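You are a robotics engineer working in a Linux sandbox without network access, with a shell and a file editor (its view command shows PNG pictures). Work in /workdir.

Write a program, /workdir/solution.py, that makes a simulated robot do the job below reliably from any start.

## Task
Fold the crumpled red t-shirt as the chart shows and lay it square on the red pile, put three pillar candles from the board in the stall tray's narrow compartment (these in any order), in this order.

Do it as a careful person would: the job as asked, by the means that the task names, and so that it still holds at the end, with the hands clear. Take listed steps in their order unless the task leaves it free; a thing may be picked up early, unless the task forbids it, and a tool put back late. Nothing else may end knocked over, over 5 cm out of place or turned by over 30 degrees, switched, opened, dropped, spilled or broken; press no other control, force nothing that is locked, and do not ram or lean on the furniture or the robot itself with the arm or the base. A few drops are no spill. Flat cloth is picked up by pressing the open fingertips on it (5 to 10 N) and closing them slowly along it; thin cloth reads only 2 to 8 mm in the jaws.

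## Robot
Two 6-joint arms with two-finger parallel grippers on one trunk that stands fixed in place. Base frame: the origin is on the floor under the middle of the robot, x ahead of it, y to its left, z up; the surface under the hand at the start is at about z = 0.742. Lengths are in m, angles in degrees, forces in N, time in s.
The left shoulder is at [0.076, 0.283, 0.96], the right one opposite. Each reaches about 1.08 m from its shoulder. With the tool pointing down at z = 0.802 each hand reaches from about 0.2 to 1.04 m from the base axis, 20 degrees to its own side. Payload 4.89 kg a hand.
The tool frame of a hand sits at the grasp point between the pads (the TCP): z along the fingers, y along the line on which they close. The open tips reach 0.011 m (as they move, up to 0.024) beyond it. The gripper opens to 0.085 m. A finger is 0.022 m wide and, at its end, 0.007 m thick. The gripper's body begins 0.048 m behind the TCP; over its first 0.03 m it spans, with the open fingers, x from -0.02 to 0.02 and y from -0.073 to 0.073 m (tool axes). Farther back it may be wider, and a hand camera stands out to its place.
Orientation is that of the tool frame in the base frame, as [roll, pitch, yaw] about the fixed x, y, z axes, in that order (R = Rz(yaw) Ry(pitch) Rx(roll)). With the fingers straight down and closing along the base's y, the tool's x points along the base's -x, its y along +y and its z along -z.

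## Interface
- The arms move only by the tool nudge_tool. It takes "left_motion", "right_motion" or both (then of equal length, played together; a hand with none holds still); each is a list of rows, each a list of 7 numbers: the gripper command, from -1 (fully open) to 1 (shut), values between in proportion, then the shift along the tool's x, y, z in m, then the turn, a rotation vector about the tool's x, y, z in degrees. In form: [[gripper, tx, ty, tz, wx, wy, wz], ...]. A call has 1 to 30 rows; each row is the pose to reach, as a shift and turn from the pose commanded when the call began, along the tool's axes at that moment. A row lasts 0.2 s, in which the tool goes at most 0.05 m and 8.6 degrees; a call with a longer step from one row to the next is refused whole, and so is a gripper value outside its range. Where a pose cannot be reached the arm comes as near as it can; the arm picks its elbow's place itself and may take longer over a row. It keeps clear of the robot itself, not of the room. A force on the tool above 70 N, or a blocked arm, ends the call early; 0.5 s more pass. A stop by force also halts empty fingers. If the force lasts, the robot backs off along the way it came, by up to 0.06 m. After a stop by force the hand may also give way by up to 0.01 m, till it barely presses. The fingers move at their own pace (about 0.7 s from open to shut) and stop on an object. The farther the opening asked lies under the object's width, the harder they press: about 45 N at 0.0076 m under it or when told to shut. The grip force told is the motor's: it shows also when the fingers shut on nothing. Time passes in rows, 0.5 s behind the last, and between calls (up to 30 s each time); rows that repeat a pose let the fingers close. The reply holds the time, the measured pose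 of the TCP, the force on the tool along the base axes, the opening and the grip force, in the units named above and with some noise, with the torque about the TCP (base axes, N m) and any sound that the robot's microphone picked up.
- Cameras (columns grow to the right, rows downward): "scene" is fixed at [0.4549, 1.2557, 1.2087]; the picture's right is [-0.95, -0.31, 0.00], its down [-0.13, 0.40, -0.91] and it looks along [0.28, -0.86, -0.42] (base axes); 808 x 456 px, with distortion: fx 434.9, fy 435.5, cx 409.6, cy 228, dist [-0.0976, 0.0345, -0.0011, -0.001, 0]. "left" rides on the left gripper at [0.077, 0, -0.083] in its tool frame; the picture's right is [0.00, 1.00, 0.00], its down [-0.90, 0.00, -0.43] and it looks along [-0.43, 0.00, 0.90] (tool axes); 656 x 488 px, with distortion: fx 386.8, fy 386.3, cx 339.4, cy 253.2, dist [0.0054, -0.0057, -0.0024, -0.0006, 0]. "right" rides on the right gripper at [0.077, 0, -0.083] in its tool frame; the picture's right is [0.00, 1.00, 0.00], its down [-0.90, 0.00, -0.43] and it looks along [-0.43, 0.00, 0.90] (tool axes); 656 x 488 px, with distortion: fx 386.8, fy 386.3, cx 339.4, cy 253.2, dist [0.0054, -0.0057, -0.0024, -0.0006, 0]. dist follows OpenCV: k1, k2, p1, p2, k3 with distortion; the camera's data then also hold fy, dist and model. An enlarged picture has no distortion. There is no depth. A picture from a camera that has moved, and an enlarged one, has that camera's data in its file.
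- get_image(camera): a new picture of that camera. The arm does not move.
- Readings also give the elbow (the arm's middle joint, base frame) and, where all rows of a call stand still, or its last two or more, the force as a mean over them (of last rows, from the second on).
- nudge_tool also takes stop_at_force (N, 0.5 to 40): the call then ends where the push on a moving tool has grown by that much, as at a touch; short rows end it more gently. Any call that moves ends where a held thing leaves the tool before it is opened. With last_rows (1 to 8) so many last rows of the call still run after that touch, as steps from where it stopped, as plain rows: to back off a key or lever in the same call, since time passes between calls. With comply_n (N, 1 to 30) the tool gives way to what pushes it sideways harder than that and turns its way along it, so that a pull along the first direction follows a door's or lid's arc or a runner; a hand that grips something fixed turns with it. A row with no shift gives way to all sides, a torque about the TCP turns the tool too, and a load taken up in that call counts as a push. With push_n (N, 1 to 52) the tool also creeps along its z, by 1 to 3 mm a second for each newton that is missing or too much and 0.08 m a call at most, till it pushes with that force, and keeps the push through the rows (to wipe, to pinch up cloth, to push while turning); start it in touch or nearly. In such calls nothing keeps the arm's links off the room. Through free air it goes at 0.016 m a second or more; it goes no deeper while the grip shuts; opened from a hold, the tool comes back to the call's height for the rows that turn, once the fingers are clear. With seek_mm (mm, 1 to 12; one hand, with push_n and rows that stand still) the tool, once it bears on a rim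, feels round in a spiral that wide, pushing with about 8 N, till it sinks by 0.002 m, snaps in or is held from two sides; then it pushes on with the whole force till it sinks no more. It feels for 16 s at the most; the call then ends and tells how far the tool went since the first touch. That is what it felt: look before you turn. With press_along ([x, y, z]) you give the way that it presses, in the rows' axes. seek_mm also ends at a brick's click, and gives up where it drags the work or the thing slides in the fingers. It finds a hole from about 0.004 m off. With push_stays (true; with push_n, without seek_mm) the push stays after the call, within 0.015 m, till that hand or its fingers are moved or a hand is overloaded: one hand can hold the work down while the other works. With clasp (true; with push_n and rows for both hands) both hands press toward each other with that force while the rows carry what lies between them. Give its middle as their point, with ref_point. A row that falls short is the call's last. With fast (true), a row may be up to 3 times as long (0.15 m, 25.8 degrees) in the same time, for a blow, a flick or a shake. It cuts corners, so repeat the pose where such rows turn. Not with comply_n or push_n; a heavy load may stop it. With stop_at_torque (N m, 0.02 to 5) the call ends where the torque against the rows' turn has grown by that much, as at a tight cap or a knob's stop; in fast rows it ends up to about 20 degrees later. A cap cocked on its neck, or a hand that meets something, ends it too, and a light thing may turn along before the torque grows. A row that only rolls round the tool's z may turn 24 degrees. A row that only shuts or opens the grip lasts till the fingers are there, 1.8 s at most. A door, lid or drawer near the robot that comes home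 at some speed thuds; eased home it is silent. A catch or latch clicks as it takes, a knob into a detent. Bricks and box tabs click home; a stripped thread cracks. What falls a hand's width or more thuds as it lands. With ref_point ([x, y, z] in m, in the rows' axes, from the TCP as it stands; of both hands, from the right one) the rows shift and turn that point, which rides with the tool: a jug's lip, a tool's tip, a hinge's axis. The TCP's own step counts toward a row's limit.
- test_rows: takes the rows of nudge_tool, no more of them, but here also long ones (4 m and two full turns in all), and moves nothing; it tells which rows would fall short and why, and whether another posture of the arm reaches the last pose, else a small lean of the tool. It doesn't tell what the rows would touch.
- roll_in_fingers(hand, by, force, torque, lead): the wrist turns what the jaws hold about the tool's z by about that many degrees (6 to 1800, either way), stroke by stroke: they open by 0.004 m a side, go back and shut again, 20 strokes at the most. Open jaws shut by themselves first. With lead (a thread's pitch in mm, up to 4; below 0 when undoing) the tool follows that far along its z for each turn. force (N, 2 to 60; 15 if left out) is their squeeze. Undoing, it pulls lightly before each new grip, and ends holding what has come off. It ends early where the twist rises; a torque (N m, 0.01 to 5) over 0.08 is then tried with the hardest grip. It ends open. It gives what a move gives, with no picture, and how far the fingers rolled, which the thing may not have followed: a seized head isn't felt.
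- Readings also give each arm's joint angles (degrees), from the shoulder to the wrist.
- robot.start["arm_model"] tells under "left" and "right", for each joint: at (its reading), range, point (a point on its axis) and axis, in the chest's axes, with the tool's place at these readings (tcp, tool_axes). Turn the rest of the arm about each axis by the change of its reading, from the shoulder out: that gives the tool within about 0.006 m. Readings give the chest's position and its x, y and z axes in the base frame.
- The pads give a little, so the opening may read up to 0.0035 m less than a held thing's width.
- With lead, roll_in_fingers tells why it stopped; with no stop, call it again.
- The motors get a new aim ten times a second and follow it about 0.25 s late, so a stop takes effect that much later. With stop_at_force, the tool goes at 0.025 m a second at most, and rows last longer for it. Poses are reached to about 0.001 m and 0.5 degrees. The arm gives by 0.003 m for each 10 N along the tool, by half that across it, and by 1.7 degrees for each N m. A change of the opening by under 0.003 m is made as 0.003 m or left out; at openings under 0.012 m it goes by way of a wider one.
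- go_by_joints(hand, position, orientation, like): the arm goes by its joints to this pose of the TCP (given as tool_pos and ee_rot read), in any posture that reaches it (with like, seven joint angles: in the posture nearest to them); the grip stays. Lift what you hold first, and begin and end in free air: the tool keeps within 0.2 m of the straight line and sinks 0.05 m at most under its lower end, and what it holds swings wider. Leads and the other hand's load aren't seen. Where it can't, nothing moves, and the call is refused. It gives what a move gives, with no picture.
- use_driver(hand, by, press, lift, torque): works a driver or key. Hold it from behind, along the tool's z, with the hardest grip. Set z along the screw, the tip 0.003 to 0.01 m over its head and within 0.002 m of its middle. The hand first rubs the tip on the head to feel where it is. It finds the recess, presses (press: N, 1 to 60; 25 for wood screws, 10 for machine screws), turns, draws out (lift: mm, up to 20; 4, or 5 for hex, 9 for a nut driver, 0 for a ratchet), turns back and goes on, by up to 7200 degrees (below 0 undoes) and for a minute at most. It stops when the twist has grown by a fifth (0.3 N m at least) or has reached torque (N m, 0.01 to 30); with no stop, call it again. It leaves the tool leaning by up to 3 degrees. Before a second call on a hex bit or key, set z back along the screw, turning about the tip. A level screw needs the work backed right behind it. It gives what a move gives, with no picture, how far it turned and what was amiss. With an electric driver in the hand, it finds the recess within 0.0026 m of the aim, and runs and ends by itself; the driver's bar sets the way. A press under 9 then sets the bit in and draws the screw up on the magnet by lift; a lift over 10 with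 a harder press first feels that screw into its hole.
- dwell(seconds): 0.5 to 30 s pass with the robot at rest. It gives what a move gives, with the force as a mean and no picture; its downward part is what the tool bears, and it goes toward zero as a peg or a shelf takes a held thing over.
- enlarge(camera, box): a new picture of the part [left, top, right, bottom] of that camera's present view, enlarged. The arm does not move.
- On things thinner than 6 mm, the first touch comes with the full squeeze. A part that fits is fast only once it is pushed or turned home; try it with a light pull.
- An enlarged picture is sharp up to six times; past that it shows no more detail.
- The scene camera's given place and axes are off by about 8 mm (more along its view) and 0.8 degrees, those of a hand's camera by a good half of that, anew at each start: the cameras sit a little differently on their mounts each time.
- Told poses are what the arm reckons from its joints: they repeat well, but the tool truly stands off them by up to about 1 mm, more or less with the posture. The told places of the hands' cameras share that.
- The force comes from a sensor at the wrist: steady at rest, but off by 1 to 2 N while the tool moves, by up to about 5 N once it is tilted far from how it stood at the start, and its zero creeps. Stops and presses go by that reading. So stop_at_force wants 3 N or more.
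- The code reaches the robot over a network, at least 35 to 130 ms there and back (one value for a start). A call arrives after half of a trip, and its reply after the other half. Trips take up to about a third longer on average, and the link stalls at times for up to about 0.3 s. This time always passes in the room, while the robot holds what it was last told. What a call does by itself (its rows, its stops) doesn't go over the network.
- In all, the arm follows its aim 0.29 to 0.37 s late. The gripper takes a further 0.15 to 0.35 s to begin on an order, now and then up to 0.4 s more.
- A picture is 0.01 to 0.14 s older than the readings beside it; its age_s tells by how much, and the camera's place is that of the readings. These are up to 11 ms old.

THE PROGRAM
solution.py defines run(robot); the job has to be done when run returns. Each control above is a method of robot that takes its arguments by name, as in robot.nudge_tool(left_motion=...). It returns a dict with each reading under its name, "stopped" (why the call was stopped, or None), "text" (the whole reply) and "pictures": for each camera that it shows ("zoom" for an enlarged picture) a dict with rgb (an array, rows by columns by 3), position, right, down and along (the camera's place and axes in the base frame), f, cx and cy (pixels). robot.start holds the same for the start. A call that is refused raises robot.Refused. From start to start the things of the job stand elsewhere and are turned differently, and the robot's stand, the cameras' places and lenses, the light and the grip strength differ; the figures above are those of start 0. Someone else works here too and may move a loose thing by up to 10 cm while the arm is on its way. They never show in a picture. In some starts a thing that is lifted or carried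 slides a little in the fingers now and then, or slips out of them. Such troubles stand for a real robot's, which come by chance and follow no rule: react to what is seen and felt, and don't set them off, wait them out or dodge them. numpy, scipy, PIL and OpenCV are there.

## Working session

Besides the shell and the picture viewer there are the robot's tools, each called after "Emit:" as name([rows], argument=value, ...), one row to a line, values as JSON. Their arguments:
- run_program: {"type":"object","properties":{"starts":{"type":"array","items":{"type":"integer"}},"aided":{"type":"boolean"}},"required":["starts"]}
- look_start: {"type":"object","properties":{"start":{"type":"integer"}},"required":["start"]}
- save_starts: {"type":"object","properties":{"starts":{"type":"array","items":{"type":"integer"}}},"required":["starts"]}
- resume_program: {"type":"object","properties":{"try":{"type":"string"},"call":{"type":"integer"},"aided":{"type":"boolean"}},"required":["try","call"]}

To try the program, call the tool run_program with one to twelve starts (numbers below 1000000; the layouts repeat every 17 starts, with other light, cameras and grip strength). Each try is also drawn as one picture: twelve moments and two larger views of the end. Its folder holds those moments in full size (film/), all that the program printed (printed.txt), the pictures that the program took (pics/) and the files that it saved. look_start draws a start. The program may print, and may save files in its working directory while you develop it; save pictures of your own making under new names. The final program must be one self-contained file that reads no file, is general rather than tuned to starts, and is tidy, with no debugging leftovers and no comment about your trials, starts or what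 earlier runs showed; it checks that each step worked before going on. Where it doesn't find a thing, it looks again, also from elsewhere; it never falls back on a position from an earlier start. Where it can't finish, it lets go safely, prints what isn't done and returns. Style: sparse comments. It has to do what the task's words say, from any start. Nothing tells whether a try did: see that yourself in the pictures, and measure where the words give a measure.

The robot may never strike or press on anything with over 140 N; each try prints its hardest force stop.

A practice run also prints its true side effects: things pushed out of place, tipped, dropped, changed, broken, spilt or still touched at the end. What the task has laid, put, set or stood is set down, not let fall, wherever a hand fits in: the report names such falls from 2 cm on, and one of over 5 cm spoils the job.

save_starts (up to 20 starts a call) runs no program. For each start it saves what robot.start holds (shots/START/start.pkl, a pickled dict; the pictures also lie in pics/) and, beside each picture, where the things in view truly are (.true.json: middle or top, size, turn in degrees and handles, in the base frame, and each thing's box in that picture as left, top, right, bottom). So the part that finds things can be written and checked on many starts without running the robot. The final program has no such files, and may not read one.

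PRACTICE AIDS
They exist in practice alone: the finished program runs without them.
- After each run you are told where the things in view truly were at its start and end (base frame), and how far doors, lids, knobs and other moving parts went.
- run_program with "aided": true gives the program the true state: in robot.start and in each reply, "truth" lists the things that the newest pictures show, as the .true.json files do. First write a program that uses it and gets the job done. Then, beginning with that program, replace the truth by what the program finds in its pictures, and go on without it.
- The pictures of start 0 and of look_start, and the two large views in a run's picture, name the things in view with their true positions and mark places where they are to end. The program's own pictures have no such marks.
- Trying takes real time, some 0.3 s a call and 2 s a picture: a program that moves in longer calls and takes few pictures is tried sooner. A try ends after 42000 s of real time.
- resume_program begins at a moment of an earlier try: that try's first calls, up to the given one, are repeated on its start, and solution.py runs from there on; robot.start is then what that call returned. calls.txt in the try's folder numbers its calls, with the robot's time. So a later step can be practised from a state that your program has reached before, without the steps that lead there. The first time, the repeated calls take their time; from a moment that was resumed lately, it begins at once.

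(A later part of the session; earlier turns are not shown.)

```bash
cd /workdir && cat src/45_shirt.py src/50_layout.py
```

```text
# ---------------------------------------------------------------- the shirt's shape
# Its frame lies between the collar's two corners and heads from hem to collar.

HEM = -0.472
PRINT = -0.163
DIAGONAL = 0.566  # from a hem corner to the other side's sleeve tip
SLEEVE_TIP = (-0.11, 0.255)
BODY = 0.172  # half widths
FOLDED = 0.096
FOLD_LINE = 0.087
SHOULDER = (-0.062, 0.14)
TUCK_GRIPS = (-0.06, -0.44)
TUCK_DRAG = 0.03
WAIST = -0.237
WAIST_GRIP = 0.057
PACKET = 0.12  # half length


def polyline(*corners, step=0.03):
    return np.concatenate([np.linspace(a, b, int(length(np.subtract(b, a)) / step) + 2)
                           for a, b in zip(corners, corners[1:])])


def mirrored(points):
    return np.concatenate([points, points * (1, -1)])


def patch(back, front, half_width, step=0.065):
    """Points all over a rectangle, as (ahead, left)."""
    axes = [np.linspace(a, b, int((b - a) / step) + 2) for a, b in ((back, front), (-half_width, half_width))]
    return np.reshape(np.meshgrid(*axes), (2, -1))


SLEEVE = polyline((-0.042, 0.157), SLEEVE_TIP, (-0.2, 0.195))
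COLLAR = mirrored(polyline((-0.026, 0), (-0.022, 0.028), (-0.002, 0.054), (-0.042, 0.15), step=0.012))
TRUNK = mirrored(polyline((-0.24, BODY), (HEM, BODY), (HEM, 0)))

# Where to take the shoulders, left and right: on the table and in the flat shirt's frame.
Collar = namedtuple('Collar', 'place grips spots')


def silhouette(tucked, untidy):
    points = np.concatenate([COLLAR, TRUNK, *(SLEEVE * (1, side) for side in tucked)])
    for side in tucked:
        points[side * points[:, 1] > FOLDED, 1] = side * FOLDED
    for side in untidy:
        points = points[side * points[:, 1] < (0.08 if -side in untidy else 0.01)]
    return points


class Cloth:
    """The shirt as seen from above."""

    def __init__(self, views, bench, on_pile=False):
        self.views, self.bench, self.z = views, bench, bench.z + 0.005 + (PILE_TOP + 0.013) * on_pile
        self.grid = grid = Grid(Place(bench.shirt, 0), 0.5, 0.5, 0.002)
        red = agreed(views, grid, self.z, lambda c: c.red, 0.9)
        red &= (on_pile | (bench.off_tray(grid.xy) > -0.005)) & (bench.off_tall(grid.xy) > -0.03)
        self.mask = ndimage.binary_fill_holes(blob(tidy(red), red))
        if self.mask.sum() * grid.cell ** 2 < 0.012:
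            raise Setback('the shirt was not found')
        self.middle = grid.xy[self.mask].mean(0)
        self.depths = grid.depth(self.mask)
        self.outline = grid.outline(self.mask)
        self.printed = grid.xy[~red & (self.depths > 0.015)]

    def depth(self, xy):
        return self.grid.sample(self.depths, xy)

    def misses(self, place, shape):
        points = place.point(*shape.T)
        return self.depth(points) * (self.bench.off_tray(points) > 0) * (self.bench.inside(points) > 0)

    def flat(self, near, tucked=(), untidy=()):
        """The shirt's place, if its outline is that of a flat one with these sides tucked."""
        shape = silhouette(tucked, untidy)
        place = near.shifted(*optimize.least_squares(lambda x: self.misses(near.shifted(*x), shape), np.zeros(3),
                                                     loss='soft_l1', f_scale=0.002, x_scale=[0.01, 0.01, 3]).x)
        misses, printed = abs(self.misses(place, shape)), self.print_place(place)
        if printed and np.any(abs(np.subtract(place.local(printed.xy), (PRINT, 0))) > (0.015, 0.025)):
            return None
        return place if np.quantile(misses, 0.8) < 0.015 and misses.max() < 0.04 else None

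    def neat(self, shirt, side, tucked):
        """Whether a side has its shoulder whole, and its sleeve either open or all hidden."""
        shoulder = COLLAR[abs(side * COLLAR[:, 1] - 0.05) < 0.04]
        if self.misses(shirt, shoulder).min() < -0.016:
            return False
        if not tucked:
            return self.depth(shirt.point(-0.12, side * 0.18)) > 0
        ahead, left = shirt.local(self.outline)
        return np.max([ahead, HEM - 0.015 - ahead, side * left - FOLDED], 0)[side * left > 0].max() < 0.018

    def fit(self, near, tucked=()):
        """The flat shirt's place and its untidy sides."""
        last = tucked[-1] if tucked else 1
        for untidy in ([], [last], [-last], [1, -1]):
            shirt = self.flat(near, tucked, untidy)
            if shirt and all(self.neat(shirt, side, side in tucked) for side in (1, -1) if side not in untidy):
                return shirt, untidy
        return None, []

    def creases(self, box, blurs, share):
        """The shading between two blurs that this share of the plain cloth stays under."""
        grid = Grid(*box, 0.002)
        colours = max((view.colours(at_height(grid.xy, self.z)) for view in self.views), key=lambda c: c.shown.sum())
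        shade, plain = np.log(colours.light) + colours.warm, grid.depth(colours.red) > 0.007
        fine, coarse = (ndimage.gaussian_filter(shade * plain, blur) / ndimage.gaussian_filter(plain + 1e-6, blur)
                        for blur in blurs)
        return np.quantile(abs(fine - coarse)[plain], share) if plain.any() else np.inf

    def print_place(self, shirt):
        ahead, left = shirt.local(self.printed)
        points = self.printed[(abs(ahead - PRINT) < 0.1) & (abs(left) < 0.08)]
        if len(points) * self.grid.cell ** 2 < 0.001:
            return None
        middle = Place(points.mean(0), shirt.heading)
        ahead, left = middle.local(points)
        flame, text = ahead > ahead.max() - 0.035, ahead < ahead.min() + 0.022
        aside = left[flame].mean() - np.quantile(left[text], [0.02, 0.98]).mean()
        return middle.shifted(0, 0, np.degrees(np.arctan2(aside, ahead[flame].mean() - ahead[text].mean())))

    def packet(self, heading):
        """The box around the folded shirt, and by how much it misses being neat."""
        edges = fit_box(self.outline, heading)
        low, high = np.quantile(edges.place.local(self.outline), [0, 1], 1)
        box = Box(edges.place.shifted(*(high + low) / 2), *(high - low) / 2)
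        printed = self.print_place(box.place.shifted(box.ahead))
        if not printed or abs(printed.heading - box.place.heading) > 12:
            raise Setback('the print is not on top')
        ahead, left = box.place.local(printed.xy)
        ridges = self.creases(Box(box.place, 0.09, 0.072), [(7, 1), (7, 3)], 0.995)
        return box, max(outside(edges, self.outline).max() - 0.016, (ridges - 0.045) / 3,
                        abs(2 * box.left - 0.205) - 0.02, abs(2 * box.ahead - 0.248) - 0.018,
                        abs(left) - 0.014, abs(ahead + 0.055) - 0.02)

    def collar(self, expected=None):
        """Two corners of the outline with a hollow between them and a shoulder to either side."""
        line = ndimage.gaussian_filter1d(self.outline, 1.0, 0, mode='wrap')
        arc = np.cumsum(length(line - np.roll(line, 1, 0)))

        def at(s):
            return np.stack([np.interp(s, arc, part, period=arc[-1]) for part in line.T], -1)

        middle, half = (part.reshape(-1, 1) for part in np.meshgrid(arc, np.arange(0.05, 0.072, 0.002)))
        sides = np.array([SIDE[hand] for hand in HANDS])
        ends = middle + half * sides
        tips, shoulders = at(ends), at(ends + 0.095 * sides)
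        across = tips[:, :1] - tips[:, 1:]
        place = Place(tips.mean(1, keepdims=True), bearing(across) - 90)
        turns = wrap(bearing(at(ends + 0.015) - tips) - bearing(tips - at(ends - 0.015)))
        drop, width = place.local(shoulders)
        misfit = (np.hstack([(length(across) - 0.112) / 0.01, (place.local(at(middle))[0] + 0.02) / 0.009,
                             np.minimum(turns - 70, 0) / 14, (drop + 0.04) / 0.025,
                             (width * sides - 0.14) / 0.012]) ** 2).sum(1)
        if expected:
            off = np.hstack([length(place.xy - expected.xy) / 0.05, wrap(place.heading - expected.heading) / 15])
            misfit += np.minimum(dot(off, off) - 11, 0)
        best = misfit.argmin()
        self.misfit = misfit[best]
        if misfit[best] > 9:
            return None
        place = Place(place.xy[best, 0], wrap(place.heading[best, 0]))
        # A grip moves toward the collar to keep on the cloth and off other things.
        inward = np.linspace(0, 0.06, 5)[:, None]
        grips = at(ends[best] + (0.095 - inward) * sides) - 0.024 * toward(place.heading + 10 * sides)
        fit = (np.minimum(self.bench.clear(grips), self.bench.inside(grips)) > 0.024) & (self.depth(grips) > 0.006)
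        spots = SHOULDER + inward[fit.argmax(0)] * toward(-67)
        return Collar(place, grips[fit.argmax(0), [0, 1]] if fit.any(0).all() else None, spots * [(1, 1), (1, -1)])

    def corners(self):
        """For each point of the outline, the way into the cloth and how blunt it is there."""
        cells = self.grid.xy[::2, ::2][self.mask[::2, ::2]]
        distances = length(self.outline[:, None] - cells)
        near = distances < 0.045
        blunt = near.sum(1) / 800 + (distances < 0.12).sum(1) / 5000
        return unit(near @ cells / near.sum(1)[:, None] - self.outline), blunt


# ---------------------------------------------------------------- where to work

Layout = namedtuple('Layout', 'cost flat side drags')
Handover = namedtuple('Handover', 'cost tray rest')
TABLE_BOUNDS = [(0.3, 1.1), (-0.7, 0.7), (-60, 60)]
SLIDE_BOUNDS = [(-0.4, 0.4), (-0.5, 0.5), (-50, 50)]
DRAG_BOUNDS = [(0, 0.16), (0, 0.16)]
# The pile stays, is slid nearer, or is slid nearer once the packet has been made aside.
HANDOVERS = [(0, []), (3, SLIDE_BOUNDS), (14, SLIDE_BOUNDS + TABLE_BOUNDS)]


def cheapest(cost, bounds, count=200):
    """Differential evolution; the cost function rates a whole population at once."""
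    rng = np.random.default_rng(0)
    low, high = np.reshape(bounds, (-1, 2)).T
    x = rng.uniform(low, high, (count, len(low)))
    costs = cost(x.T[..., None]) + np.zeros(count)
    for _ in range(20 * len(low)):
        leaders = x[rng.choice(np.argsort(costs)[:count // 4], count)]
        step = leaders - x + rng.permutation(x) - rng.permutation(x)
        trial = np.clip(x + rng.uniform(0.4, 0.9, (count, 1)) * step, (x + low) / 2, (x + high) / 2)
        trial_costs = cost(trial.T[..., None])
        better = trial_costs < costs
        x[better], costs[better] = trial[better], trial_costs[better]
    return costs.min(), x[costs.argmin()]


def place_from(x):
    return Place(np.stack(x[:2], -1), x[2])


def excess(amount, scale):
    return (np.maximum(amount, 0).max(-1) / scale) ** 2


def reach_cost(hand, xy, lean_line=None):
    """Leaning adds reach; a pinching hand can lean along one line only."""
    offset = xy - ARM_BASE[hand][:2]
    gain = 1.25 if lean_line is None else abs(dot(unit(offset), toward(lean_line)))
    distance = length(offset)
    return (excess(distance - 0.915 - 0.095 * gain, 0.007) + excess(distance - 0.88, 0.13)
            + excess(0.39 - distance, 0.01) + excess(0.29 - xy[..., 0], 0.01))


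def pair_cost(place, ahead, half_span, lean_line=None):
    return sum(reach_cost(h, place.point(ahead, SIDE[h] * half_span), lean_line) for h in HANDS)


def crowding(gaps, least=0.008):
    return excess(least - gaps, 0.007) + excess(least + 0.03 - gaps, 0.05)


def knocking(bench, xy, least=0.02):
    gaps = bench.off_tall(xy)
    return crowding(gaps, least) + excess(least - 0.012 - gaps, 0.001)


def after_tuck(shirt, side, drags):
    """Where the shirt lies once its two grips have been drawn outward by so much more."""
    turn = side * (drags[0] - drags[1]) / np.subtract(*TUCK_GRIPS)
    middle = np.mean(TUCK_GRIPS)
    return shirt.shifted(middle, side * (TUCK_DRAG + sum(drags) / 2), np.degrees(turn)).shifted(-middle)


def strip_box(shirt):
    return Box(shirt.shifted(HEM / 2), -HEM / 2, FOLDED)


def flat_cost(bench, shirt):
    body, sleeves = shirt.point(*patch(HEM, -0.02, BODY)), shirt.point(*mirrored(SLEEVE).T)
    return (crowding(bench.clear(body), 0.0) + knocking(bench, body)
            + crowding(bench.off_tall(sleeves)) + excess(-bench.clear(sleeves), 0.05)
            + excess(-bench.inside(body), 0.07) + pair_cost(shirt, [-0.51, SHOULDER[0]], SHOULDER[1]))


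def drop_cost(bench, shirt, side):
    """A side that drops open swings wide."""
    swept = shirt.shifted(0, side * BODY).point(*patch(HEM, -0.04, 0.07))
    return crowding(bench.off_tall(swept)) + excess(-bench.clear(swept), 0.05)


def tuck_cost(bench, shirt, side, drags):
    after = after_tuck(shirt, side, drags)
    line = side * FOLD_LINE
    reach = [sum(reach_cost(hand, shirt.point([ahead], line), shirt.heading)
                 + 0.5 * reach_cost(hand, shirt.point([ahead], line - 0.17 * side))
                 + 0.5 * reach_cost(hand, after.point([ahead], line))
                 for hand, ahead in zip(hands, TUCK_GRIPS)) for hands in (HANDS, HANDS[::-1])]
    return (np.minimum(*reach) + crowding(bench.clear(after.point(*patch(HEM, 0, FOLDED + 0.02))))
            + excess(0.02 - bench.inside(shirt.point(TUCK_GRIPS, line)), 0.018)
            + excess(-bench.inside(after.point([HEM], line)), 0.05)
            + excess(sum(drags), 0.2) + excess(abs(drags[0] - drags[1]), 0.07))


def handover_places(bench, x):
    return (bench.stall.tray.shifted(*x[:3]) if len(x) else None), (place_from(x[3:]) if len(x) > 3 else None)


def carried_along(place, before, after):
    return after.shifted(*before.local(place.xy), place.heading - before.heading)


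def handover_cost(bench, cloth, grip, x):
    """Of taking the cloth in this box, so far ahead of its middle, to the pile."""
    def carry(box, ahead, goal):
        return (pair_cost(box.place, [ahead], WAIST_GRIP, box.place.heading + 90)
                + pair_cost(goal, [-PACKET, PACKET], WAIST_GRIP))

    tray, rest = handover_places(bench, x)
    home, pile = bench.stall.tray, bench.stall.pile.place
    if tray is None:
        return carry(cloth, grip, pile)
    cost = excess(np.hypot(*x[:2]), 0.3) + excess(abs(x[2]), 30)
    if rest is not None:
        packet = rest.point(*patch(-PACKET - 0.02, PACKET + 0.01, FOLDED + 0.005))
        cost = cost + carry(cloth, grip, rest) + crowding(np.minimum(bench.clear(packet), bench.inside(packet)))
        cloth, grip = Box(rest, PACKET + 0.005, FOLDED + 0.005), 0.02 - PACKET
    for share in (0.6, 1):
        place = home.shifted(*share * x[:3])
        border = place.point(*patch(-TRAY_HALF[0], *TRAY_HALF))
        cost = (cost + crowding(np.minimum(bench.off_things(border), outside(cloth, border)), 0.015)
                + excess(0.11 - bench.inside(place.point([0])), 0.01) + excess(-bench.inside(border), 0.07))
    return cost + carry(cloth, grip, carried_along(pile, home, tray))


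def plan_handover(bench, cloth, grip, ways=HANDOVERS):
    plans = []
    for bother, bounds in ways:
        if all(plan.cost > bother for plan in plans):
            cost, x = cheapest(lambda x: handover_cost(bench, cloth, grip, x), bounds)
            plans.append(Handover(cost + bother, *handover_places(bench, x)))
    return min(plans, key=lambda plan: plan.cost)


def plan_layout(bench, shirt=None, orders=((1, -1), (-1, 1)), lifted=False):
    """Where to spread the shirt, unless it lies already, and how to tuck it so that all grips are in reach."""
    def cost(x, order):
        place = place_from(x)
        total = drop_cost(bench, place, -order[0]) if lifted else 0 if shirt else flat_cost(bench, place)
        for side, drags in zip(order, (x[3:5], x[5:7])):
            total = total + tuck_cost(bench, place, side, drags)
            place = after_tuck(place, side, drags)
        return total + handover_cost(bench, strip_box(place), 0, x[7:])

    plans = []
    play = lifted * np.outer((0.12, 0.12, 15), (-1, 1))
    spots = list(np.array([*shirt.xy, shirt.heading])[:, None] + play) if shirt else TABLE_BOUNDS
    for (bother, bounds), order in itertools.product(HANDOVERS, orders):
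        if all(plan.cost > bother for plan in plans):
            total, x = cheapest(lambda x: cost(x, order), spots + 2 * DRAG_BOUNDS + bounds)
            plans.append(Layout(total + bother, place_from(x), order[0], x[3:5]))
    return min(plans, key=lambda plan: plan.cost)


# The way of the hand that trails the shirt: ahead of where its far end comes to lie, and height.
TRAIL = [(-0.18, 0.68), (-0.18, 0.59), (0.28, 0.35)]
# To draw the hanging shirt onto the table, collar first: the cloth's slack, ahead and height of the hand
# at the sleeve, and of the hand at the hem from there.
DRAW = [(0.016, 0.06, 0.24, 0, 0.36), (0.016, 0.05, 0.14, 0, 0.36), (0.018, -0.11, 0.025, 0, 0.36),
        (0.04, -0.11, 0.02, -0.33, 0.02), (0.04, -0.11, 0.16, -0.33, 0.02)]
SLEEVE_GRIP = 0.22
DRAWN = np.concatenate([polyline((0.04, left), (-0.29 + 0.83 * left, left)) for left in np.linspace(-0.15, 0.15, 7)]
                       + [polyline((-0.04, 0.16), (-0.08, 0.23)), polyline((-0.02, -0.2), (-0.45, -0.2)),
                          polyline((-0.08, -0.22), (-0.36, -0.22))])
HIGH_REACH = 0.92


def height_cost(bench, hand, xy):
    return excess(distance_from(hand, xy) - HIGH_REACH, 0.01) + excess(0.05 - bench.off_shelves(xy), 0.01)


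def plan_lift(bench, hand, start):
    def cost(x):
        xy = np.stack(x, -1)
        return height_cost(bench, hand, xy) + excess(length(xy - start), 0.05)

    return cheapest(cost, TABLE_BOUNDS[:2])[1]


def plan_trail(bench, holder, slant=0):
    """The far end falls to the side to which the held corner is slanted."""
    def cost(x):
        place = place_from(x)
        end = place.shifted(0, 0.4 * aside).point(*patch(-0.06, 0.1, 0.1))
        lane = place.shifted(0, 0.2 * aside).point(*patch(-0.19, 0.2, 0.07))
        first, last = place.point([TRAIL[0][0]]), place.point([TRAIL[-1][0]])
        return (0.3 * crowding(np.minimum(bench.clear(end), bench.inside(end) - 0.03))
                + knocking(bench, lane, 0.05) + excess(0.03 - bench.clear(lane), 0.04)
                + excess(0.05 - bench.inside(lane), 0.1) + excess(abs(place.heading - sideways), 50)
                + reach_cost(OTHER[holder], place.point([-0.05, 0.03], [0, aside])) + reach_cost(holder, last)
                + height_cost(bench, holder, first)
                + excess(0.3 - length(first - PARK[OTHER[holder]].tip[:2]), 0.02))

    sideways, aside = 90 * SIDE[holder], 0.12 * np.sign(slant)
    total, x = cheapest(cost, TABLE_BOUNDS[:2] + [(sideways - 80, sideways + 80)])
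    return total, place_from(x)


def plan_draw(bench, holder):
    def cost(x):
        place = place_from(x)
        area, collar = place.point(*(DRAWN * (1, -side)).T), place.point(*patch(-0.12, 0.03, 0.17))
        return (pair_cost(place, [SHOULDER[0] + 0.03], SHOULDER[1]) + excess(abs(place.heading), 40)
                + reach_cost(OTHER[holder], place.point([DRAW[0][1]], -side * SLEEVE_GRIP))
                + reach_cost(holder, place.point([HEM + 0.02], side * BODY))
                + height_cost(bench, holder, place.point([DRAW[0][1]], side * SLEEVE_GRIP))
                + knocking(bench, area) + excess(-bench.clear(area), 0.04) + excess(0.01 - bench.clear(collar), 0.015)
                + excess(0.05 - bench.clear(place.point([-0.11, -0.05], -side * SLEEVE_GRIP)), 0.015)
                + excess(0.04 - bench.inside(place.point(-0.25, [-0.2, 0.2])), 0.02))

    side = SIDE[holder]
    return place_from(cheapest(cost, TABLE_BOUNDS)[1])


def plan_relay(bench, near):
    """A free spot that both hands reach."""
    def cost(x):
        xy = np.stack(x, -1)
        return (sum(reach_cost(h, xy) for h in HANDS) + excess(length(xy - near), 0.3)
                + crowding(np.minimum(bench.clear(xy), bench.inside(xy)), 0.08))

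    return cheapest(cost, TABLE_BOUNDS[:2])[1]
```

```bash
cd /workdir && cat src/60_routes.py src/70_worker.py
```

```text
# ---------------------------------------------------------------- how to get there

# Fingertips by hand, the yaw across which they close, and the lean wished for: of both, and toward each other.
Station = namedtuple('Station', 'tips yaw lean pinch toe_in', defaults=((0, 0), False, 0))
LEANS = np.array([lean for lean in itertools.product(range(-70, 71, 10), repeat=2) if np.hypot(*lean) < 73])
IMPOSSIBLE = 1e4
RIGID = (IMPOSSIBLE, IMPOSSIBLE)
PINCH_COSTS = (LEANS[:, 0] / 15) ** 2 + excess(abs(LEANS[:, :1]) - 30, 2) + IMPOSSIBLE * (LEANS[:, 1] != 0)


def smoothest(leans, rolls, costs, stiffness):
    """The cheapest chain of leans, one for each point of a way; a stiff load resists their change."""
    total, origins, weights = costs[0], [], np.array([0.0025, 0.0025, *stiffness])
    for i in range(1, len(costs)):
        change = (leans[i - 1][:, None] - leans[i]) ** 2
        jumps = (abs(rolls[i - 1][:, None] - rolls[i]) > 90) | (change[..., 0] + change[..., 1] > 37 ** 2)
        steps = total[:, None] + change @ weights + IMPOSSIBLE * jumps
        origins.append(steps.argmin(0))
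        total = steps.min(0) + costs[i]
    picks = [total.argmin()]
    for origin in reversed(origins):
        picks.insert(0, origin[picks[0]])
    return total.min(), (np.arange(len(picks)), np.array(picks))


def best_route(bench, choices, twists, held, stiffness):
    """Legs of poses, one leg a station, for the best of these (penalty, stations)."""
    least, legs = 200, None
    for penalty, stations in sorted(choices, key=lambda choice: choice[0]):
        if penalty >= least:
            break
        hands = list(stations[0].tips)
        idle = [arm_shape(hand, held.get(hand, PARK[hand]))[0] for hand in HANDS if hand not in hands]
        ends = np.cumsum([0] + [1 + int(max(abs(b.yaw - a.yaw) / 30,
                                            *(length(b.tips[h] - a.tips[h]) / 0.15 for h in hands)))
                                for a, b in zip(stations, stations[1:])])
        shares = np.stack([np.interp(range(ends[-1] + 1), ends, row) for row in np.eye(len(ends))], 1)
        options = {hand: [] for hand in hands}
        for hand, flip, twist in itertools.product(hands, (0, 180), twists):
            yaws = shares @ [[s.yaw + flip + twist] for s in stations]
            poses = Pose((shares @ [s.tips[hand] for s in stations])[:, None], tool(yaws, *LEANS.T))
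            balls, margin = arm_shape(hand, poses)
            if margin.max(1).min() < 0:
                continue
            rolls = posture(hand, poses)[..., 5]
            own = LEANS * toward(flip)[0] + (shares @ [(SIDE[hand] * s.toe_in, 0) for s in stations])[:, None]
            leans = Place(0, yaws).point(*LEANS.T) - (shares @ [s.lean for s in stations])[:, None]
            costs = ((length(leans) / 50) ** 2 + excess(0.002 - bench.headroom(balls)[..., 1:], 0.002)
                     + IMPOSSIBLE * (margin < 0) + (twist / 12) ** 2 / len(yaws))
            costs[ends[[s.pinch for s in stations]]] += PINCH_COSTS
            if hand in held:
                costs[0] += (6 * (3 - (poses.R[0] * held[hand].R).sum((1, 2)))
                             + excess(abs(rolls[0, :, None] - posture(hand, held[hand])[5]) - 150, 20))
            options[hand].append((costs.min(1).sum(), poses, balls, np.dstack([leans, own]), rolls, costs))
        for choice in sorted(itertools.product(*options.values()), key=lambda c: sum(o[0] for o in c)):
            if penalty + sum(option[0] for option in choice) >= least:
                break
            for order in itertools.permutations(zip(hands, choice)):
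                total, way, others = penalty, {}, idle
                for hand, (_, poses, balls, leans, rolls, costs) in order:
                    for gap in (arms_gap(balls, other) for other in others):
                        costs = costs + IMPOSSIBLE * (gap < 0.012) + excess(0.05 - gap[..., None], 0.012)
                    cost, picks = smoothest(leans, rolls, costs, stiffness)
                    total, others = total + cost, [balls[picks][:, None]]
                    way[hand] = list(map(Pose, poses.tip[:, 0], poses.R[picks]))
                if total < least:
                    least, legs = total, [[{h: way[h][i + 1] for h in hands} for i in range(a, b)]
                                          for a, b in zip([-1, *ends], ends)]
    if legs is None:
        raise Setback('the arms found no way')
    return legs


def swing(start, goal, straight):
    """Poses between two, by the joints; the fingertips may keep to straight lines."""
    path = [dict(start) for _ in range(16)]
    for hand in goal:
        postures = np.linspace(posture(hand, start[hand]), posture(hand, goal[hand]), len(path))
        for poses, q, tip in zip(path, postures, np.linspace(start[hand].tip, goal[hand].tip, len(path))):
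            poses[hand] = Pose(tip, pose_of(hand, q).R) if straight else pose_of(hand, q)
    return path[1:]


def slack(bench, path):
    """For each pose, how far the arms are from their limits, each other and all else."""
    poses = {hand: Pose(*map(np.array, zip(*(stop[hand] for stop in path)))) for hand in HANDS}
    balls, gaps = map(list, zip(*(arm_shape(hand, poses[hand]) for hand in HANDS)))
    gaps.append(arms_gap(*balls) - 0.025)
    if bench:
        gaps += [bench.headroom(arm).min(-1) - 0.012 for arm in balls]
    return np.min(gaps, 0)


def free_way(bench, start, goal, tether=np.inf):
    def raised(poses, z):
        return {h: Pose(at_height(poses[h].tip, max(poses[h].tip[2], z)), poses[h].R) for h in goal}

    ends = slack(bench, [start, {**start, **goal}]).min()
    detours = [[]] + [[raised(start, z), raised(goal, z)] for z in (0.92, 1.1)]
    detours += [[moved(poses, -0.12 * UP)] for poses in (start, goal)]
    detours += [[raised(start, 0.92), {h: PARK[h] for h in goal}, raised(goal, 0.92)]]
    detours += [[{h: Pose(PARK[h].tip, poses[h].R) for h in goal}] for poses in (start, goal)]
    orders = [[goal]] + [[[hand], [OTHER[hand]]] for hand in HANDS if len(goal) == 2]
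    ways = []
    for order, detour, straight in itertools.product(orders, detours, (True, False)):
        path = [start]
        for stop, hands in itertools.product(detour + [goal], order):
            path += swing(path[-1], {hand: stop[hand] for hand in hands}, straight)
        span = max(length(poses[LEFT].tip - poses[RIGHT].tip) for poses in path)
        least = min(slack(bench, path).min() - min(ends, 0), tether - span)
        if least > -0.001:
            return path
        ways.append((least, path))
    least, path = max(ways, key=lambda way: way[0])
    if least < -0.012:
        raise Setback('the arms found no free way')
    return path


# ---------------------------------------------------------------- looking and reaching

CAMERA = np.array([0.077, 0, -0.083 - TIP])
TABLE_GUESS = 0.742


def sighting(target, distance, R, off_axis):
    """The pose that shows the target so many degrees off the fingers' direction."""
    cos, sin = toward(off_axis)
    return Pose(target - R @ (CAMERA + distance * np.array([-sin, 0, cos])), R)


class Worker:
    def __init__(self, robot):
        self.robot, self.arms = robot, Arms(robot)
        self.bench, self.mounts, self.tints, self.holding = None, {}, {}, set()

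    def alone(self, poses):
        """These poses, with an idle hand out of the way."""
        return {**{hand: PARK[hand] for hand in HANDS if hand not in self.holding}, **poses}

    def route(self, *choices, twists=(0, -15, 15, -30, 30), stiffness=(0, 0)):
        """Each choice is a list of stations, or a penalty and such a list."""
        choices = [choice if isinstance(choice, tuple) else (0, choice) for choice in choices]
        return best_route(self.bench, choices, twists, self.arms.poses(self.holding), stiffness)

    def travel(self, goal, opening=None, tether=np.inf):
        path = free_way(self.bench, self.arms.poses(), goal, tether)
        self.arms.move(list(goal), Step(path, opening, 0.22))

    def follow(self, *legs, speed=0.2):
        self.arms.move(list(legs[0][0]), *(Step(leg, speed=speed) for leg in legs))

    def grasp(self, down, opening, width):
        hand, = down[-1]
        self.holding.add(hand)
        self.follow(down, speed=0.1)
        self.arms.move([hand], Step(opening=opening))
        if abs(self.arms.width(hand) - width) > 0.004:
            raise Setback('the fingers missed their hold')

    def release(self, opening, *legs):
        hands, self.holding = list(self.holding), set()
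        self.arms.move(hands, Step(opening=opening), *(Step(leg, speed=0.08) for leg in legs[:-1]), Step(legs[-1]))

    def picture(self, hand):
        return self.robot.get_image(camera=hand)['pictures'][hand]

    def look(self, hand):
        return View(self.picture(hand), self.mounts[hand], self.tints[hand])

    def overlook(self, xy, distance, offsets, hand=None):
        """Views from above of points ahead and left of a spot, as seen from the arm's base."""
        hand = hand or nearer_hand(xy)
        place, views = Place(xy, outward(hand, xy)), []
        for offset in offsets:
            target = at_height(place.point(*offset), self.bench.z)
            goals = [self.alone({hand: sighting(target, distance, tool(place.heading, lean), 14)})
                     for lean in sorted(range(-44, 45, 3), key=lambda lean: abs(lean + 14))]
            slacks = slack(self.bench, [{**self.arms.poses(), **goal} for goal in goals])
            self.travel(goals[np.minimum(slacks, 0.005).argmax()], FULL_OPEN)
            views.append(self.look(hand))
        return views

    def survey(self):
        middle = np.mean([pose.tip[1] for pose in self.arms.poses().values()]) + 0.1
        lanes = {LEFT: 0.24 + 0.7 * middle, RIGHT: -0.22 + 0.5 * middle}
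        shots = []
        for x, z, yaw, ahead, aside in [(0.42, 1.22, 0, -20, 0), (0.6, 1.25, 0, 5, 0),
                                        (0.66, 1.18, -75, 5, 15), (0.66, 1.18, 75, -5, -15)]:
            self.travel({h: Pose(np.array([x, lanes[h], z]), tool(yaw * SIDE[h], ahead, aside * SIDE[h]))
                         for h in HANDS}, FULL_OPEN)
            shots += [(hand, self.picture(hand)) for hand in HANDS]
        self.mounts = fit_mounts(shots)
        self.tints = {hand: table_tint([p for h, p in shots if h == hand]) for hand in HANDS}
        views = [View(picture, self.mounts[hand], self.tints[hand]) for hand, picture in shots]
        self.bench = Bench(views, self.touch_table(ROOM.depth(bare_table(views, TABLE_GUESS))))
        self.see_candles(self.bench.board)

    def touch_table(self, room):
        merits = {h: np.minimum(room, 0.15) - 0.3 * abs(distance_from(h, ROOM.xy) - 0.65) for h in HANDS}
        hand = max(HANDS, key=lambda h: merits[h].max())
        xy = ROOM.xy.reshape(-1, 2)[merits[hand].argmax()]
        above = {hand: Pose(at_height(xy, TABLE_GUESS + 0.25), tool(outward(hand, xy)))}
        self.travel(self.alone(above), 0.015)
        self.follow([moved(above, -0.225 * UP)])
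        if not self.arms.move([hand], Step([moved(above, -0.28 * UP)], speed=0.02), stop_at_force=5):
            raise Setback('the table was not felt')
        self.arms.move([hand], Step(rows=4), push_n=3)
        z = self.arms.pose(hand).tip[2]
        self.follow([above])
        return z

    def see_candles(self, xy, view=None, around=0.22):
        """Renew what is known of the standing candles near a spot."""
        view = view or self.overlook(xy, 0.5, [(0, 0)])[0]
        grid, top = Grid(Place(xy, 0), around, around, 0.002), self.bench.z + BOARD_TOP + CANDLE_HEIGHT
        in_sight = grid.depth(view.shows(at_height(grid.xy, top)) & (length(grid.xy - xy) < around))
        seen = find_candles(view, grid, top)
        unseen = [candle for candle in self.bench.candles if grid.sample(in_sight, candle) < 0.03]
        self.bench.update(candles=distinct(seen + unseen))
        return seen

    def see_stall(self, beside=None):
        """Find the tray again. With no shirt beside it, the shirt covers the pile."""
        bench, (tray, pile) = self.bench, self.bench.stall
        grid = Grid(tray, 0.33, 0.29, 0.002)
        allowed = (bench.inside(grid.xy) > 0.005) | (bench.off_tray(grid.xy) < 0.005)
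        if beside:
            allowed &= outside(beside, grid.xy) > 0.008
        for offset in [(0, 0), (-0.1, 0), (0.1, 0.06), (0.1, -0.06)]:
            views = self.overlook(tray.xy, 0.56, [offset])
            stall = find_stall(views, grid, bench.z, allowed)
            if stall:
                covered = pile._replace(place=carried_along(pile.place, tray, stall.tray))
                bench.update(stall=stall if beside else Stall(stall.tray, covered))
                return views[0]
        raise Setback('the stall tray was not found')
```

```bash
cd /workdir && cat src/80_folding.py src/85_stacking.py
```

```text
# ---------------------------------------------------------------- folding

FIRM_PINCH = 0.0022
SLANT = 32  # of a held corner against the way that it is trailed
# The way of the hands that tuck a side: outward from its fold line, and height.
TUCK = [(-0.17, 0.18), (-0.17, 0.145), (-0.08, 0.065), (-0.04, 0.035), (0.005, 0.012)]
HIGH_LIFTS = [(0, [(-0.2, 0.41), (-0.37, 0.37)]), (20, [(-0.2, 0.41), (-0.3, 0.33)]), (60, [])]  # with penalties
# The way of the hands that hold the shoulders: ahead, height and lean.
LAY_OUT = [(-0.3, 0.55, 0), (-0.452, 0.46, 0), (-0.183, 0.18, 20), (-0.063, 0.075, 25), (-0.093, 0.014, 25),
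           (0, 0.012, 25), (0, 0.04, 25), (-0.03, 0.14, 20)]


class Folder(Worker):
    def __init__(self, robot):
        super().__init__(robot)
        self.slants, self.poor_ends, self.hangs_short = itertools.cycle([-SLANT, SLANT]), [], False
        self.lays, self.crease_limit = 0, 0.05

    def pair(self, place, ahead, half_span, height, lean=0.0, pinch=False):
        """A station of both hands side by side, closing along the place's heading."""
        tips = {h: at_height(place.point(ahead, SIDE[h] * half_span), self.bench.z + height) for h in HANDS}
        return Station(tips, place.heading + 90, lean * toward(place.heading), pinch)

    def pinch(self, above, down, opening, feel=False):
        arms, hands = self.arms, list(above[-1])
        self.travel(self.alone(above[-1]), opening)
        self.holding.update(hands)
        for _ in range(3):
            spots = {hand: down[-1][hand] for hand in hands}
            if feel:
                arms.move(hands, Step([moved(spots, -0.015 * UP)], speed=0.025), stop_at_force=4)
            else:
                self.follow([{h: Pose(tip + (0.003 + 0.011 * abs(R[2, 0])) * UP, R) for h, (tip, R) in spots.items()}])
            arms.move(hands, Step(rows=3), push_n=6)
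            if any(arms.pose(hand).tip[2] > spots[hand].tip[2] + 0.012 for hand in hands):
                raise Setback('the fingers came down on something else')
            with contextlib.suppress(Setback):
                arms.move(hands, Step(opening=0, rows=2), push_n=6)
                hands = [hand for hand in hands if arms.width(hand) < FIRM_PINCH]
            if not hands:
                return
            opening += 0.008
            arms.move(hands, Step(opening=0.015), Step([moved(arms.poses(hands), 0.03 * UP)]), Step(opening=opening))
        raise Setback('the cloth would not be pinched')

    def check_hold(self):
        if not all(map(self.arms.grips, self.holding)):
            raise Setback('the cloth is not in the fingers')

    def span(self):
        return length(self.arms.pose(LEFT).tip - self.arms.pose(RIGHT).tip)

    def see_cloth(self, close=False):
        for _ in range(3):
            offsets = [(-0.03, 0)] if close else [(-0.14, 0), (0.12, 0)]
            cloth = Cloth(self.overlook(self.bench.shirt, 0.42 if close else 0.6, offsets), self.bench)
            shift, self.bench.shirt = length(cloth.middle - self.bench.shirt), cloth.middle
            if shift < 0.08:
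                break
        return cloth

    def find_shirt(self):
        bench = self.bench
        for spot in (bench.shirt, plan_relay(bench, bench.top.place.xy), bench.heap, bench.board, bench.stall.tray.xy):
            bench.shirt = spot
            with contextlib.suppress(Setback):
                return self.see_cloth(close=length(spot - bench.heap) < 0.1)
        bench.shirt = bench.stall.pile.place.xy
        raise Setback('the shirt was not found')

    def corner(self, cloth, costs):
        """A hand, a sharp corner heading into the cloth, and ways to pinch it; by a rim, closing along it."""
        bench = self.bench
        inward, blunt = cloth.corners()
        spots = cloth.outline + 0.013 * inward
        unfit = excess(0.015 - np.minimum(bench.inside(spots), bench.off_tray(spots))[:, None], 0.005)
        costs = {h: costs[h] + 50 * blunt + unfit + reach_cost(h, spots[:, None], outward(h, spots[:, None]))
                 for h in costs}
        hand = min(costs, key=lambda h: costs[h].min())
        spot, way_in = spots[costs[hand].argmin()], inward[costs[hand].argmin()]
        corner, off_rim, ways = Place(spot, bearing(way_in)), bench.clear(spot), []
        if abs(off_rim) < 0.05:
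            around = toward(np.arange(0, 360, 30))
            way_in = np.sign(off_rim) * unit(bench.clear(spot + 0.015 * around) @ around)
        for twist in range(-60, 91, 30):
            xy = spot + max(0.022 + 0.024 * abs(toward(twist)[1]) - abs(off_rim), 0) * way_in
            ways.append((abs(twist) / 10, [Station({hand: at_height(xy, bench.z + z)}, bearing(way_in) + twist,
                                                   pinch=True) for z in (0.06, 0.012)]))
        return hand, corner, ways

    def trail(self, holder, corner, ways, place, slant):
        """Let the shirt hang from one corner, then drag its lowest part straight on the table."""
        def onward(yaw):
            return [Station({holder: at_height(xy, self.bench.z + z)}, yaw) for xy, z in points]

        points = [(plan_lift(self.bench, holder, corner.xy), TRAIL[0][1])]
        points += [(place.point(ahead), z) for ahead, z in TRAIL]
        turn = wrap(place.heading + slant - corner.heading)
        above, down, *lift, lower, drag = self.route(*(
            (penalty + abs(wrap(more)) / 10,
             way + [Station({holder: way[0].tips[holder] + 0.2 * UP}, way[0].yaw)] + onward(way[0].yaw + turn + more))
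            for penalty, way in ways for more in (0, -40, 40, -80, 80, -360 * np.sign(turn))), twists=[0])
        self.pinch(above, down, 0.04, feel=True)
        self.follow(*lift)
        self.check_hold()
        self.bench.shirt = place.xy
        self.follow(lower, drag, speed=0.12)
        self.check_hold()

    def lay_aside(self, holder):
        """Trail the shirt from this hand onto the free table."""
        place, xy = plan_trail(self.bench, holder)[1], self.arms.pose(holder).tip[:2]
        points = [(plan_lift(self.bench, holder, xy), TRAIL[0][1])]
        points += [(place.point(ahead), z) for ahead, z in TRAIL[:2] + [(-0.18, 0.33), (0.15, 0.04)]]
        first, *legs = self.route([Station({holder: at_height(xy, self.bench.z + z)}, 0) for xy, z in points],
                                  twists=range(-60, 91, 30))
        self.travel(self.alone(first[-1]))
        self.bench.shirt, self.poor_ends = place.xy, [points[-1][0]] if self.hangs_short else []
        self.follow(*legs)

    def take_far_end(self, hand, place):
        end, self.hangs_short = place.xy, True
        for _ in range(3):
            cloth = Cloth(self.overlook(end, 0.42, [(-0.03, 0)], hand), self.bench)
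            distances = length(cloth.outline - place.point(0.5))
            aim, end = end, cloth.outline[distances.argmax()]
            if length(end - aim) < 0.1:
                break
        self.hangs_short = False
        self.pinch(*self.route(*self.corner(cloth, {hand: -400 * distances})[2], twists=[0]), 0.04, feel=True)

    def draw(self, holder, place):
        """Stretch the shirt between the hands and draw what hangs from them onto the table."""
        def station(span, loose, ahead, height, back, higher):
            sleeve = at_height(place.point(ahead, -side * SLEEVE_GRIP), self.bench.z + height)
            to_hem = unit(at_height(place.point(back, side * (SLEEVE_TIP[1] + BODY)) - place.xy, higher))
            tips = {OTHER[holder]: sleeve, holder: sleeve + (span - loose) * to_hem}
            for tip in tips.values():
                under = Place(tip[:2], place.heading).point(*patch(-0.025, 0.06, 0.025, 0.01))
                tip[2] = max(tip[2], self.bench.z + self.bench.highest(under) + 0.015)
            return Station(tips, place.heading, 30 * toward(place.heading + 40 * side))

        side = SIDE[holder]
        bar, stretch, *_ = self.route([station(self.span(), 0, *DRAW[0][1:])]
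                                      + [station(DIAGONAL + 0.03, *step) for step in DRAW])
        self.travel(bar[-1], tether=self.span() + 0.005)
        self.arms.move(HANDS, Step(stretch, speed=0.025), stop_at_force=4)
        self.check_hold()
        self.bench.shirt = place.point(-0.17)
        *legs, up = self.route([station(self.span(), *step) for step in DRAW])
        self.poor_ends = [up[-1][holder].tip[:2]] if self.span() < DIAGONAL - 0.026 else []
        self.follow(*legs)
        self.release(0.05, up)
        return place

    def unfurl(self, cloth, face_down=None):
        """Take the shirt by two opposite ends; a hand that reaches across turns it over."""
        slants = dict.fromkeys(HANDS, next(self.slants))
        barred = dict.fromkeys(HANDS, 30 * (nearest(cloth.outline, self.poor_ends) < 0.07))
        if face_down:
            slants = {h: SLANT * SIDE[h] for h in HANDS}
            barred = {h: 1000 * length(cloth.outline - face_down.point(HEM, -SIDE[h] * BODY)) for h in HANDS}
        trails = {h: plan_trail(self.bench, h, slants[h]) for h in HANDS}
        holder, corner, ways = self.corner(cloth, {h: barred[h] + 2 * cost - 15 * place.local(cloth.middle)[0]
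                                                   for h, (cost, place) in trails.items()})
        self.trail(holder, corner, ways, trails[holder][1], slants[holder])
        self.take_far_end(OTHER[holder], trails[holder][1])
        return self.draw(holder, plan_draw(self.bench, holder))

    def lay_out(self, collar, goal):
        """Lift the shirt by its shoulders and lay it down from the hem on; tell whether the arms could."""
        if collar.grips is None:
            return False
        (start, half), (end, taut) = between(*collar.grips), between(*goal.point(*collar.spots.T))
        midway = Place((start.point(-0.08) + end.point(LAY_OUT[0][0])) / 2, (start.heading + end.heading) / 2)
        stations = [self.pair(start, 0, half, 0.07), self.pair(start, 0, half, 0, pinch=True),
                    self.pair(start, -0.08, taut, 0.42), self.pair(midway, 0, taut, 0.52)]
        stations += [self.pair(end, ahead, taut, height, lean) for ahead, height, lean in LAY_OUT]
        try:
            above, down, *legs, clear, up = self.route(stations, twists=range(-75, 91, 15))
        except Setback:
            return False
        self.pinch(above, down, 0.03)
        self.follow(*legs[:3])
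        self.check_hold()
        self.bench.shirt = goal.point(HEM / 2)
        self.follow(legs[3])
        self.follow(*legs[4:])
        self.release(0.03, clear, up)
        return True

    def smooth(self, cloth, shirt):
        """Slanting light deepens creases, so the limit gives a little with each refusal."""
        smooth = cloth.creases(Box(shirt.shifted(-0.27), 0.19, 0.07), [2, 7], 0.95) < self.crease_limit
        self.crease_limit += 0.004 * (not smooth)
        return smooth

    def spread(self, goal):
        """Bring the shirt to lie flat and face up; tell where, and which sides are untidy."""
        expected, cloth = None, self.find_shirt()
        for _ in range(14):
            collar = cloth.collar(expected)
            shirt, untidy = cloth.fit(collar.place if collar else goal) if expected is goal else (None, [])
            face_down = shirt if shirt and not cloth.print_place(shirt) else None
            if shirt and not face_down and self.smooth(cloth, shirt):
                return shirt, untidy
            self.lays += 1
            if collar and not face_down and self.lays < 3 and self.lay_out(collar, goal):
                expected = goal
            else:
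                self.lays = 0
                expected = self.unfurl(cloth, face_down)
            cloth = self.see_cloth()
        raise Setback('the shirt would not lie flat')

    def tuck(self, shirt, plan, high):
        """Lift the shirt along a fold line and lay it down again over its hanging side and sleeve.

        A high lift also lets the other side drop open, and may take the shirt to a better place.
        """
        def station(hands, place, out, height, stretch=0.008, pinch=False):
            spots = place.point(grips + (stretch, -stretch), side * (FOLD_LINE + out))
            return Station(dict(zip(hands, at_height(spots, self.bench.z + height))), place.heading, pinch=pinch)

        grips, side, after = np.array(TUCK_GRIPS), plan.side, after_tuck(plan.flat, plan.side, plan.drags)
        grips[1] += np.clip(0.012 - self.bench.inside(shirt.point(grips[1], side * FOLD_LINE)), 0, 0.07)
        above, down, lift, *lay, clear, up = self.route(*((penalty, [
            station(hands, shirt, 0, 0.07, 0), station(hands, shirt, 0, 0, 0, True),
            *(station(hands, plan.flat, *spot) for spot in swing_out + TUCK),
            *(station(hands, after, *spot) for spot in ((-0.015, 0.006), (0.01, 0.014), (0, 0.14)))])
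            for hands in (HANDS, HANDS[::-1]) for penalty, swing_out in (HIGH_LIFTS if high else [(0, [])])))
        self.pinch(above, down, 0.032)
        self.follow(lift)
        self.check_hold()
        self.bench.shirt = after.point(HEM / 2)
        self.follow(*lay)
        self.release(0.014, clear, up)
        return after

    def fold_sides(self):
        (shirt, untidy), tucked = self.spread(plan_layout(self.bench).flat), []
        for _ in range(7):
            if untidy:
                plan, tucked = plan_layout(self.bench, shirt, [(-untidy[0], untidy[0])], lifted=True), []
            else:
                plan = plan_layout(self.bench, shirt, itertools.permutations({1, -1} - set(tucked)))
            expected = self.tuck(shirt, plan, bool(untidy))
            tucked.append(plan.side)
            cloth, caught = self.see_cloth(), untidy[1:]
            shirt, untidy = cloth.fit(expected, tucked)
            if not shirt or not cloth.print_place(shirt):
                break
            untidy = untidy or caught
            if len(tucked) == 2 and not untidy:
                if self.smooth(cloth, shirt):
                    return shirt
                break
        raise Setback('the sides did not fold neatly')


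# ---------------------------------------------------------------- onto the pile

# Ahead of the packet's middle, height and lean of the hands that lay it down and leave it.
LAYING = [(0.143, 0.3, 0), (0.143, 0.22, 0), (0.06, 0.195, 0), (-0.01, 0.13, 15), (-0.08, 0.054, 30),
          (-0.105, 0.018, 35), (-0.13, 0.038, 35), (-0.136, 0.13, 25)]
TOE_IN = 10  # keeps the hanging sides from splaying
# Ahead, to either side and height of the hands that pat its sides in and its top flat.
SIDE_PAT = [(0.068, 0.14, 0.07), (0.068, 0.14, 0.007), (0.068, 0.087, 0.008), (0.068, 0.135, 0.009), (0.068, 0.135, 0.06)]
TOP_PATS = [(ahead, 0.068, height) for ahead in (0.07, 0, -0.08) for height in (0.06, 0.011, 0.06)]


class Stacker(Folder):
    def __init__(self, robot):
        super().__init__(robot)
        self.home, self.leeway = None, 0.0

    def slide_tray(self, goal, beside=None):
        def station(hand, place, height):
            return Station({hand: at_height(place.point(NEAR_RIM), self.bench.z + height)},
                           place.heading + 90, pinch=True)

        for _ in range(3):
            self.see_stall(beside)
            tray, pile = self.bench.stall
            if length(tray.xy - goal.xy) < 0.012 and abs(wrap(tray.heading - goal.heading)) < 4:
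                return
            above, down, slide, up = self.route(*([
                station(hand, *spot) for spot in ((tray, 0.07), (tray, 0.011), (goal, 0.011), (goal, 0.1))]
                for hand in HANDS), twists=[0], stiffness=RIGID)
            self.travel(self.alone(above[-1]), 0.04)
            self.grasp(down, 0, RIM_WIDTH)
            self.follow(slide, speed=0.1)
            self.bench.update(stall=Stall(goal, pile._replace(place=carried_along(pile.place, tray, goal))))
            self.release(0.035, up)
        raise Setback('the tray did not follow')

    def return_tray(self):
        if self.home:
            self.slide_tray(self.home)
            self.home = None

    def carry(self, start, goal, surface):
        """Lift the shirt at its waist, so that the hem hangs behind the collar, and lay it down collar first."""
        over = goal.shifted(LAYING[0][0])
        stations = [self.pair(start, 0, WAIST_GRIP, 0.07), self.pair(start, 0, WAIST_GRIP, 0.004, pinch=True)]
        stations += [self.pair(Place(xy, heading), 0, WAIST_GRIP, 0.35) for xy, heading
                     in zip(np.linspace(start.xy, over.xy, 3, False), np.linspace(start.heading, over.heading, 3, False))]
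        stations += [self.pair(goal, ahead, WAIST_GRIP, surface + height, lean) for ahead, height, lean in LAYING]
        stations[3:] = [station._replace(toe_in=TOE_IN) for station in stations[3:]]
        above, down, lift, *lay, clear, up = self.route(stations, twists=(0, -15, 15), stiffness=(0.04, 0))
        self.pinch(above, down, 0.046)
        self.follow(lift, speed=0.15)
        self.check_hold()
        self.follow(*lay[:3], speed=0.15)
        self.bench.shirt = goal.xy
        self.follow(*lay[3:], speed=0.05)
        self.release(0.02, clear, up)

    def stack(self, strip):
        box, waist = strip_box(strip), strip.shifted(WAIST)
        self.see_stall(box)
        plan = plan_handover(self.bench, box, 0)
        if plan.rest:
            self.carry(waist, plan.rest, 0)
            box, fault = Cloth(self.overlook(plan.rest.xy, 0.5, [(0, 0)]), self.bench).packet(plan.rest.heading)
            if fault > self.leeway + 0.012:
                self.open_packet(box.place, 0)
                raise Setback('the folded shirt is not neat')
            waist = box.place.shifted(0.02 - box.ahead)
            plan = plan_handover(self.bench, box, 0.02 - box.ahead, HANDOVERS[:2])
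        if plan.tray:
            self.home = self.home or self.bench.stall.tray
            self.attempt(lambda: self.slide_tray(plan.tray, box), 3)
        self.carry(waist, self.bench.stall.pile.place, PILE_TOP)
        if not self.attempt(self.square_up, 2):
            self.leeway += 0.002
            raise Setback('the folded shirt is not neat and square on the pile')

    def square_up(self):
        """Pat the folded shirt into shape; tell whether it lies neat and square on the pile."""
        for pats in (SIDE_PAT + TOP_PATS, SIDE_PAT):
            above, *legs = self.route([self.pair(self.bench.stall.pile.place, ahead, half, PILE_TOP + height)
                                       for ahead, half, height in pats], twists=[0])
            self.travel(above[-1], 0.05)
            self.follow(*legs, speed=0.06)
            cloth, pile = Cloth([self.see_stall()], self.bench, on_pile=True), self.bench.stall.pile.place
            (packet, _, _), fault = cloth.packet(pile.heading)
            askew = max(map(abs, pile.local(packet.xy))) + PACKET * abs(np.radians(packet.heading - pile.heading))
            if max(fault, askew - 0.018) < self.leeway:
                return True
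        return False

    def open_packet(self, packet, surface):
        """Lift the folded shirt by a corner of its waist, so that it falls open, and lay it aside."""
        above, down = self.route(*([
            Station({hand: at_height(packet.point(-0.08, 0.045 * side), self.bench.z + surface + z)},
                    packet.heading + 90, pinch=True) for z in (0.07, 0.005)]
            for hand in HANDS for side in (1, -1)))
        self.pinch(above, down, 0.035, feel=True)
        self.hangs_short = True
        self.lay_aside(*self.holding)
        self.let_go()

    def place_shirt(self):
        on_pile = self.bench.off_tray(self.bench.shirt) < 0
        self.return_tray()
        if on_pile:
            self.open_packet(self.bench.stall.pile.place, PILE_TOP)
        self.stack(self.fold_sides())

    def let_go(self):
        """Set down what is held, open the hands and raise them."""
        arms, bench = self.arms, self.bench
        for hand in sorted(self.holding, key=arms.grips):
            with contextlib.suppress(Setback, self.robot.Refused):
                height = arms.pose(hand).tip[2] - bench.z
                if arms.grips(hand) and arms.opening[hand]:
                    arms.move([hand], Step([moved(arms.poses([hand]), -height * UP)]), stop_at_force=5)
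                elif arms.grips(hand) and len(self.holding) == 1 and height > 0.1:
                    self.lay_aside(hand)
            self.holding.remove(hand)
            with contextlib.suppress(Setback, self.robot.Refused):
                rise = max(bench.z + 0.16 - arms.pose(hand).tip[2], 0) * UP
                arms.move([hand], Step(opening=min(arms.width(hand) + 0.025, FULL_OPEN)),
                          Step([moved(arms.poses([hand]), rise)]))

    def attempt(self, step, tries):
        for left in reversed(range(tries)):
            try:
                return step()
            except (Setback, self.robot.Refused):
                self.let_go()
                if not left:
                    raise
```

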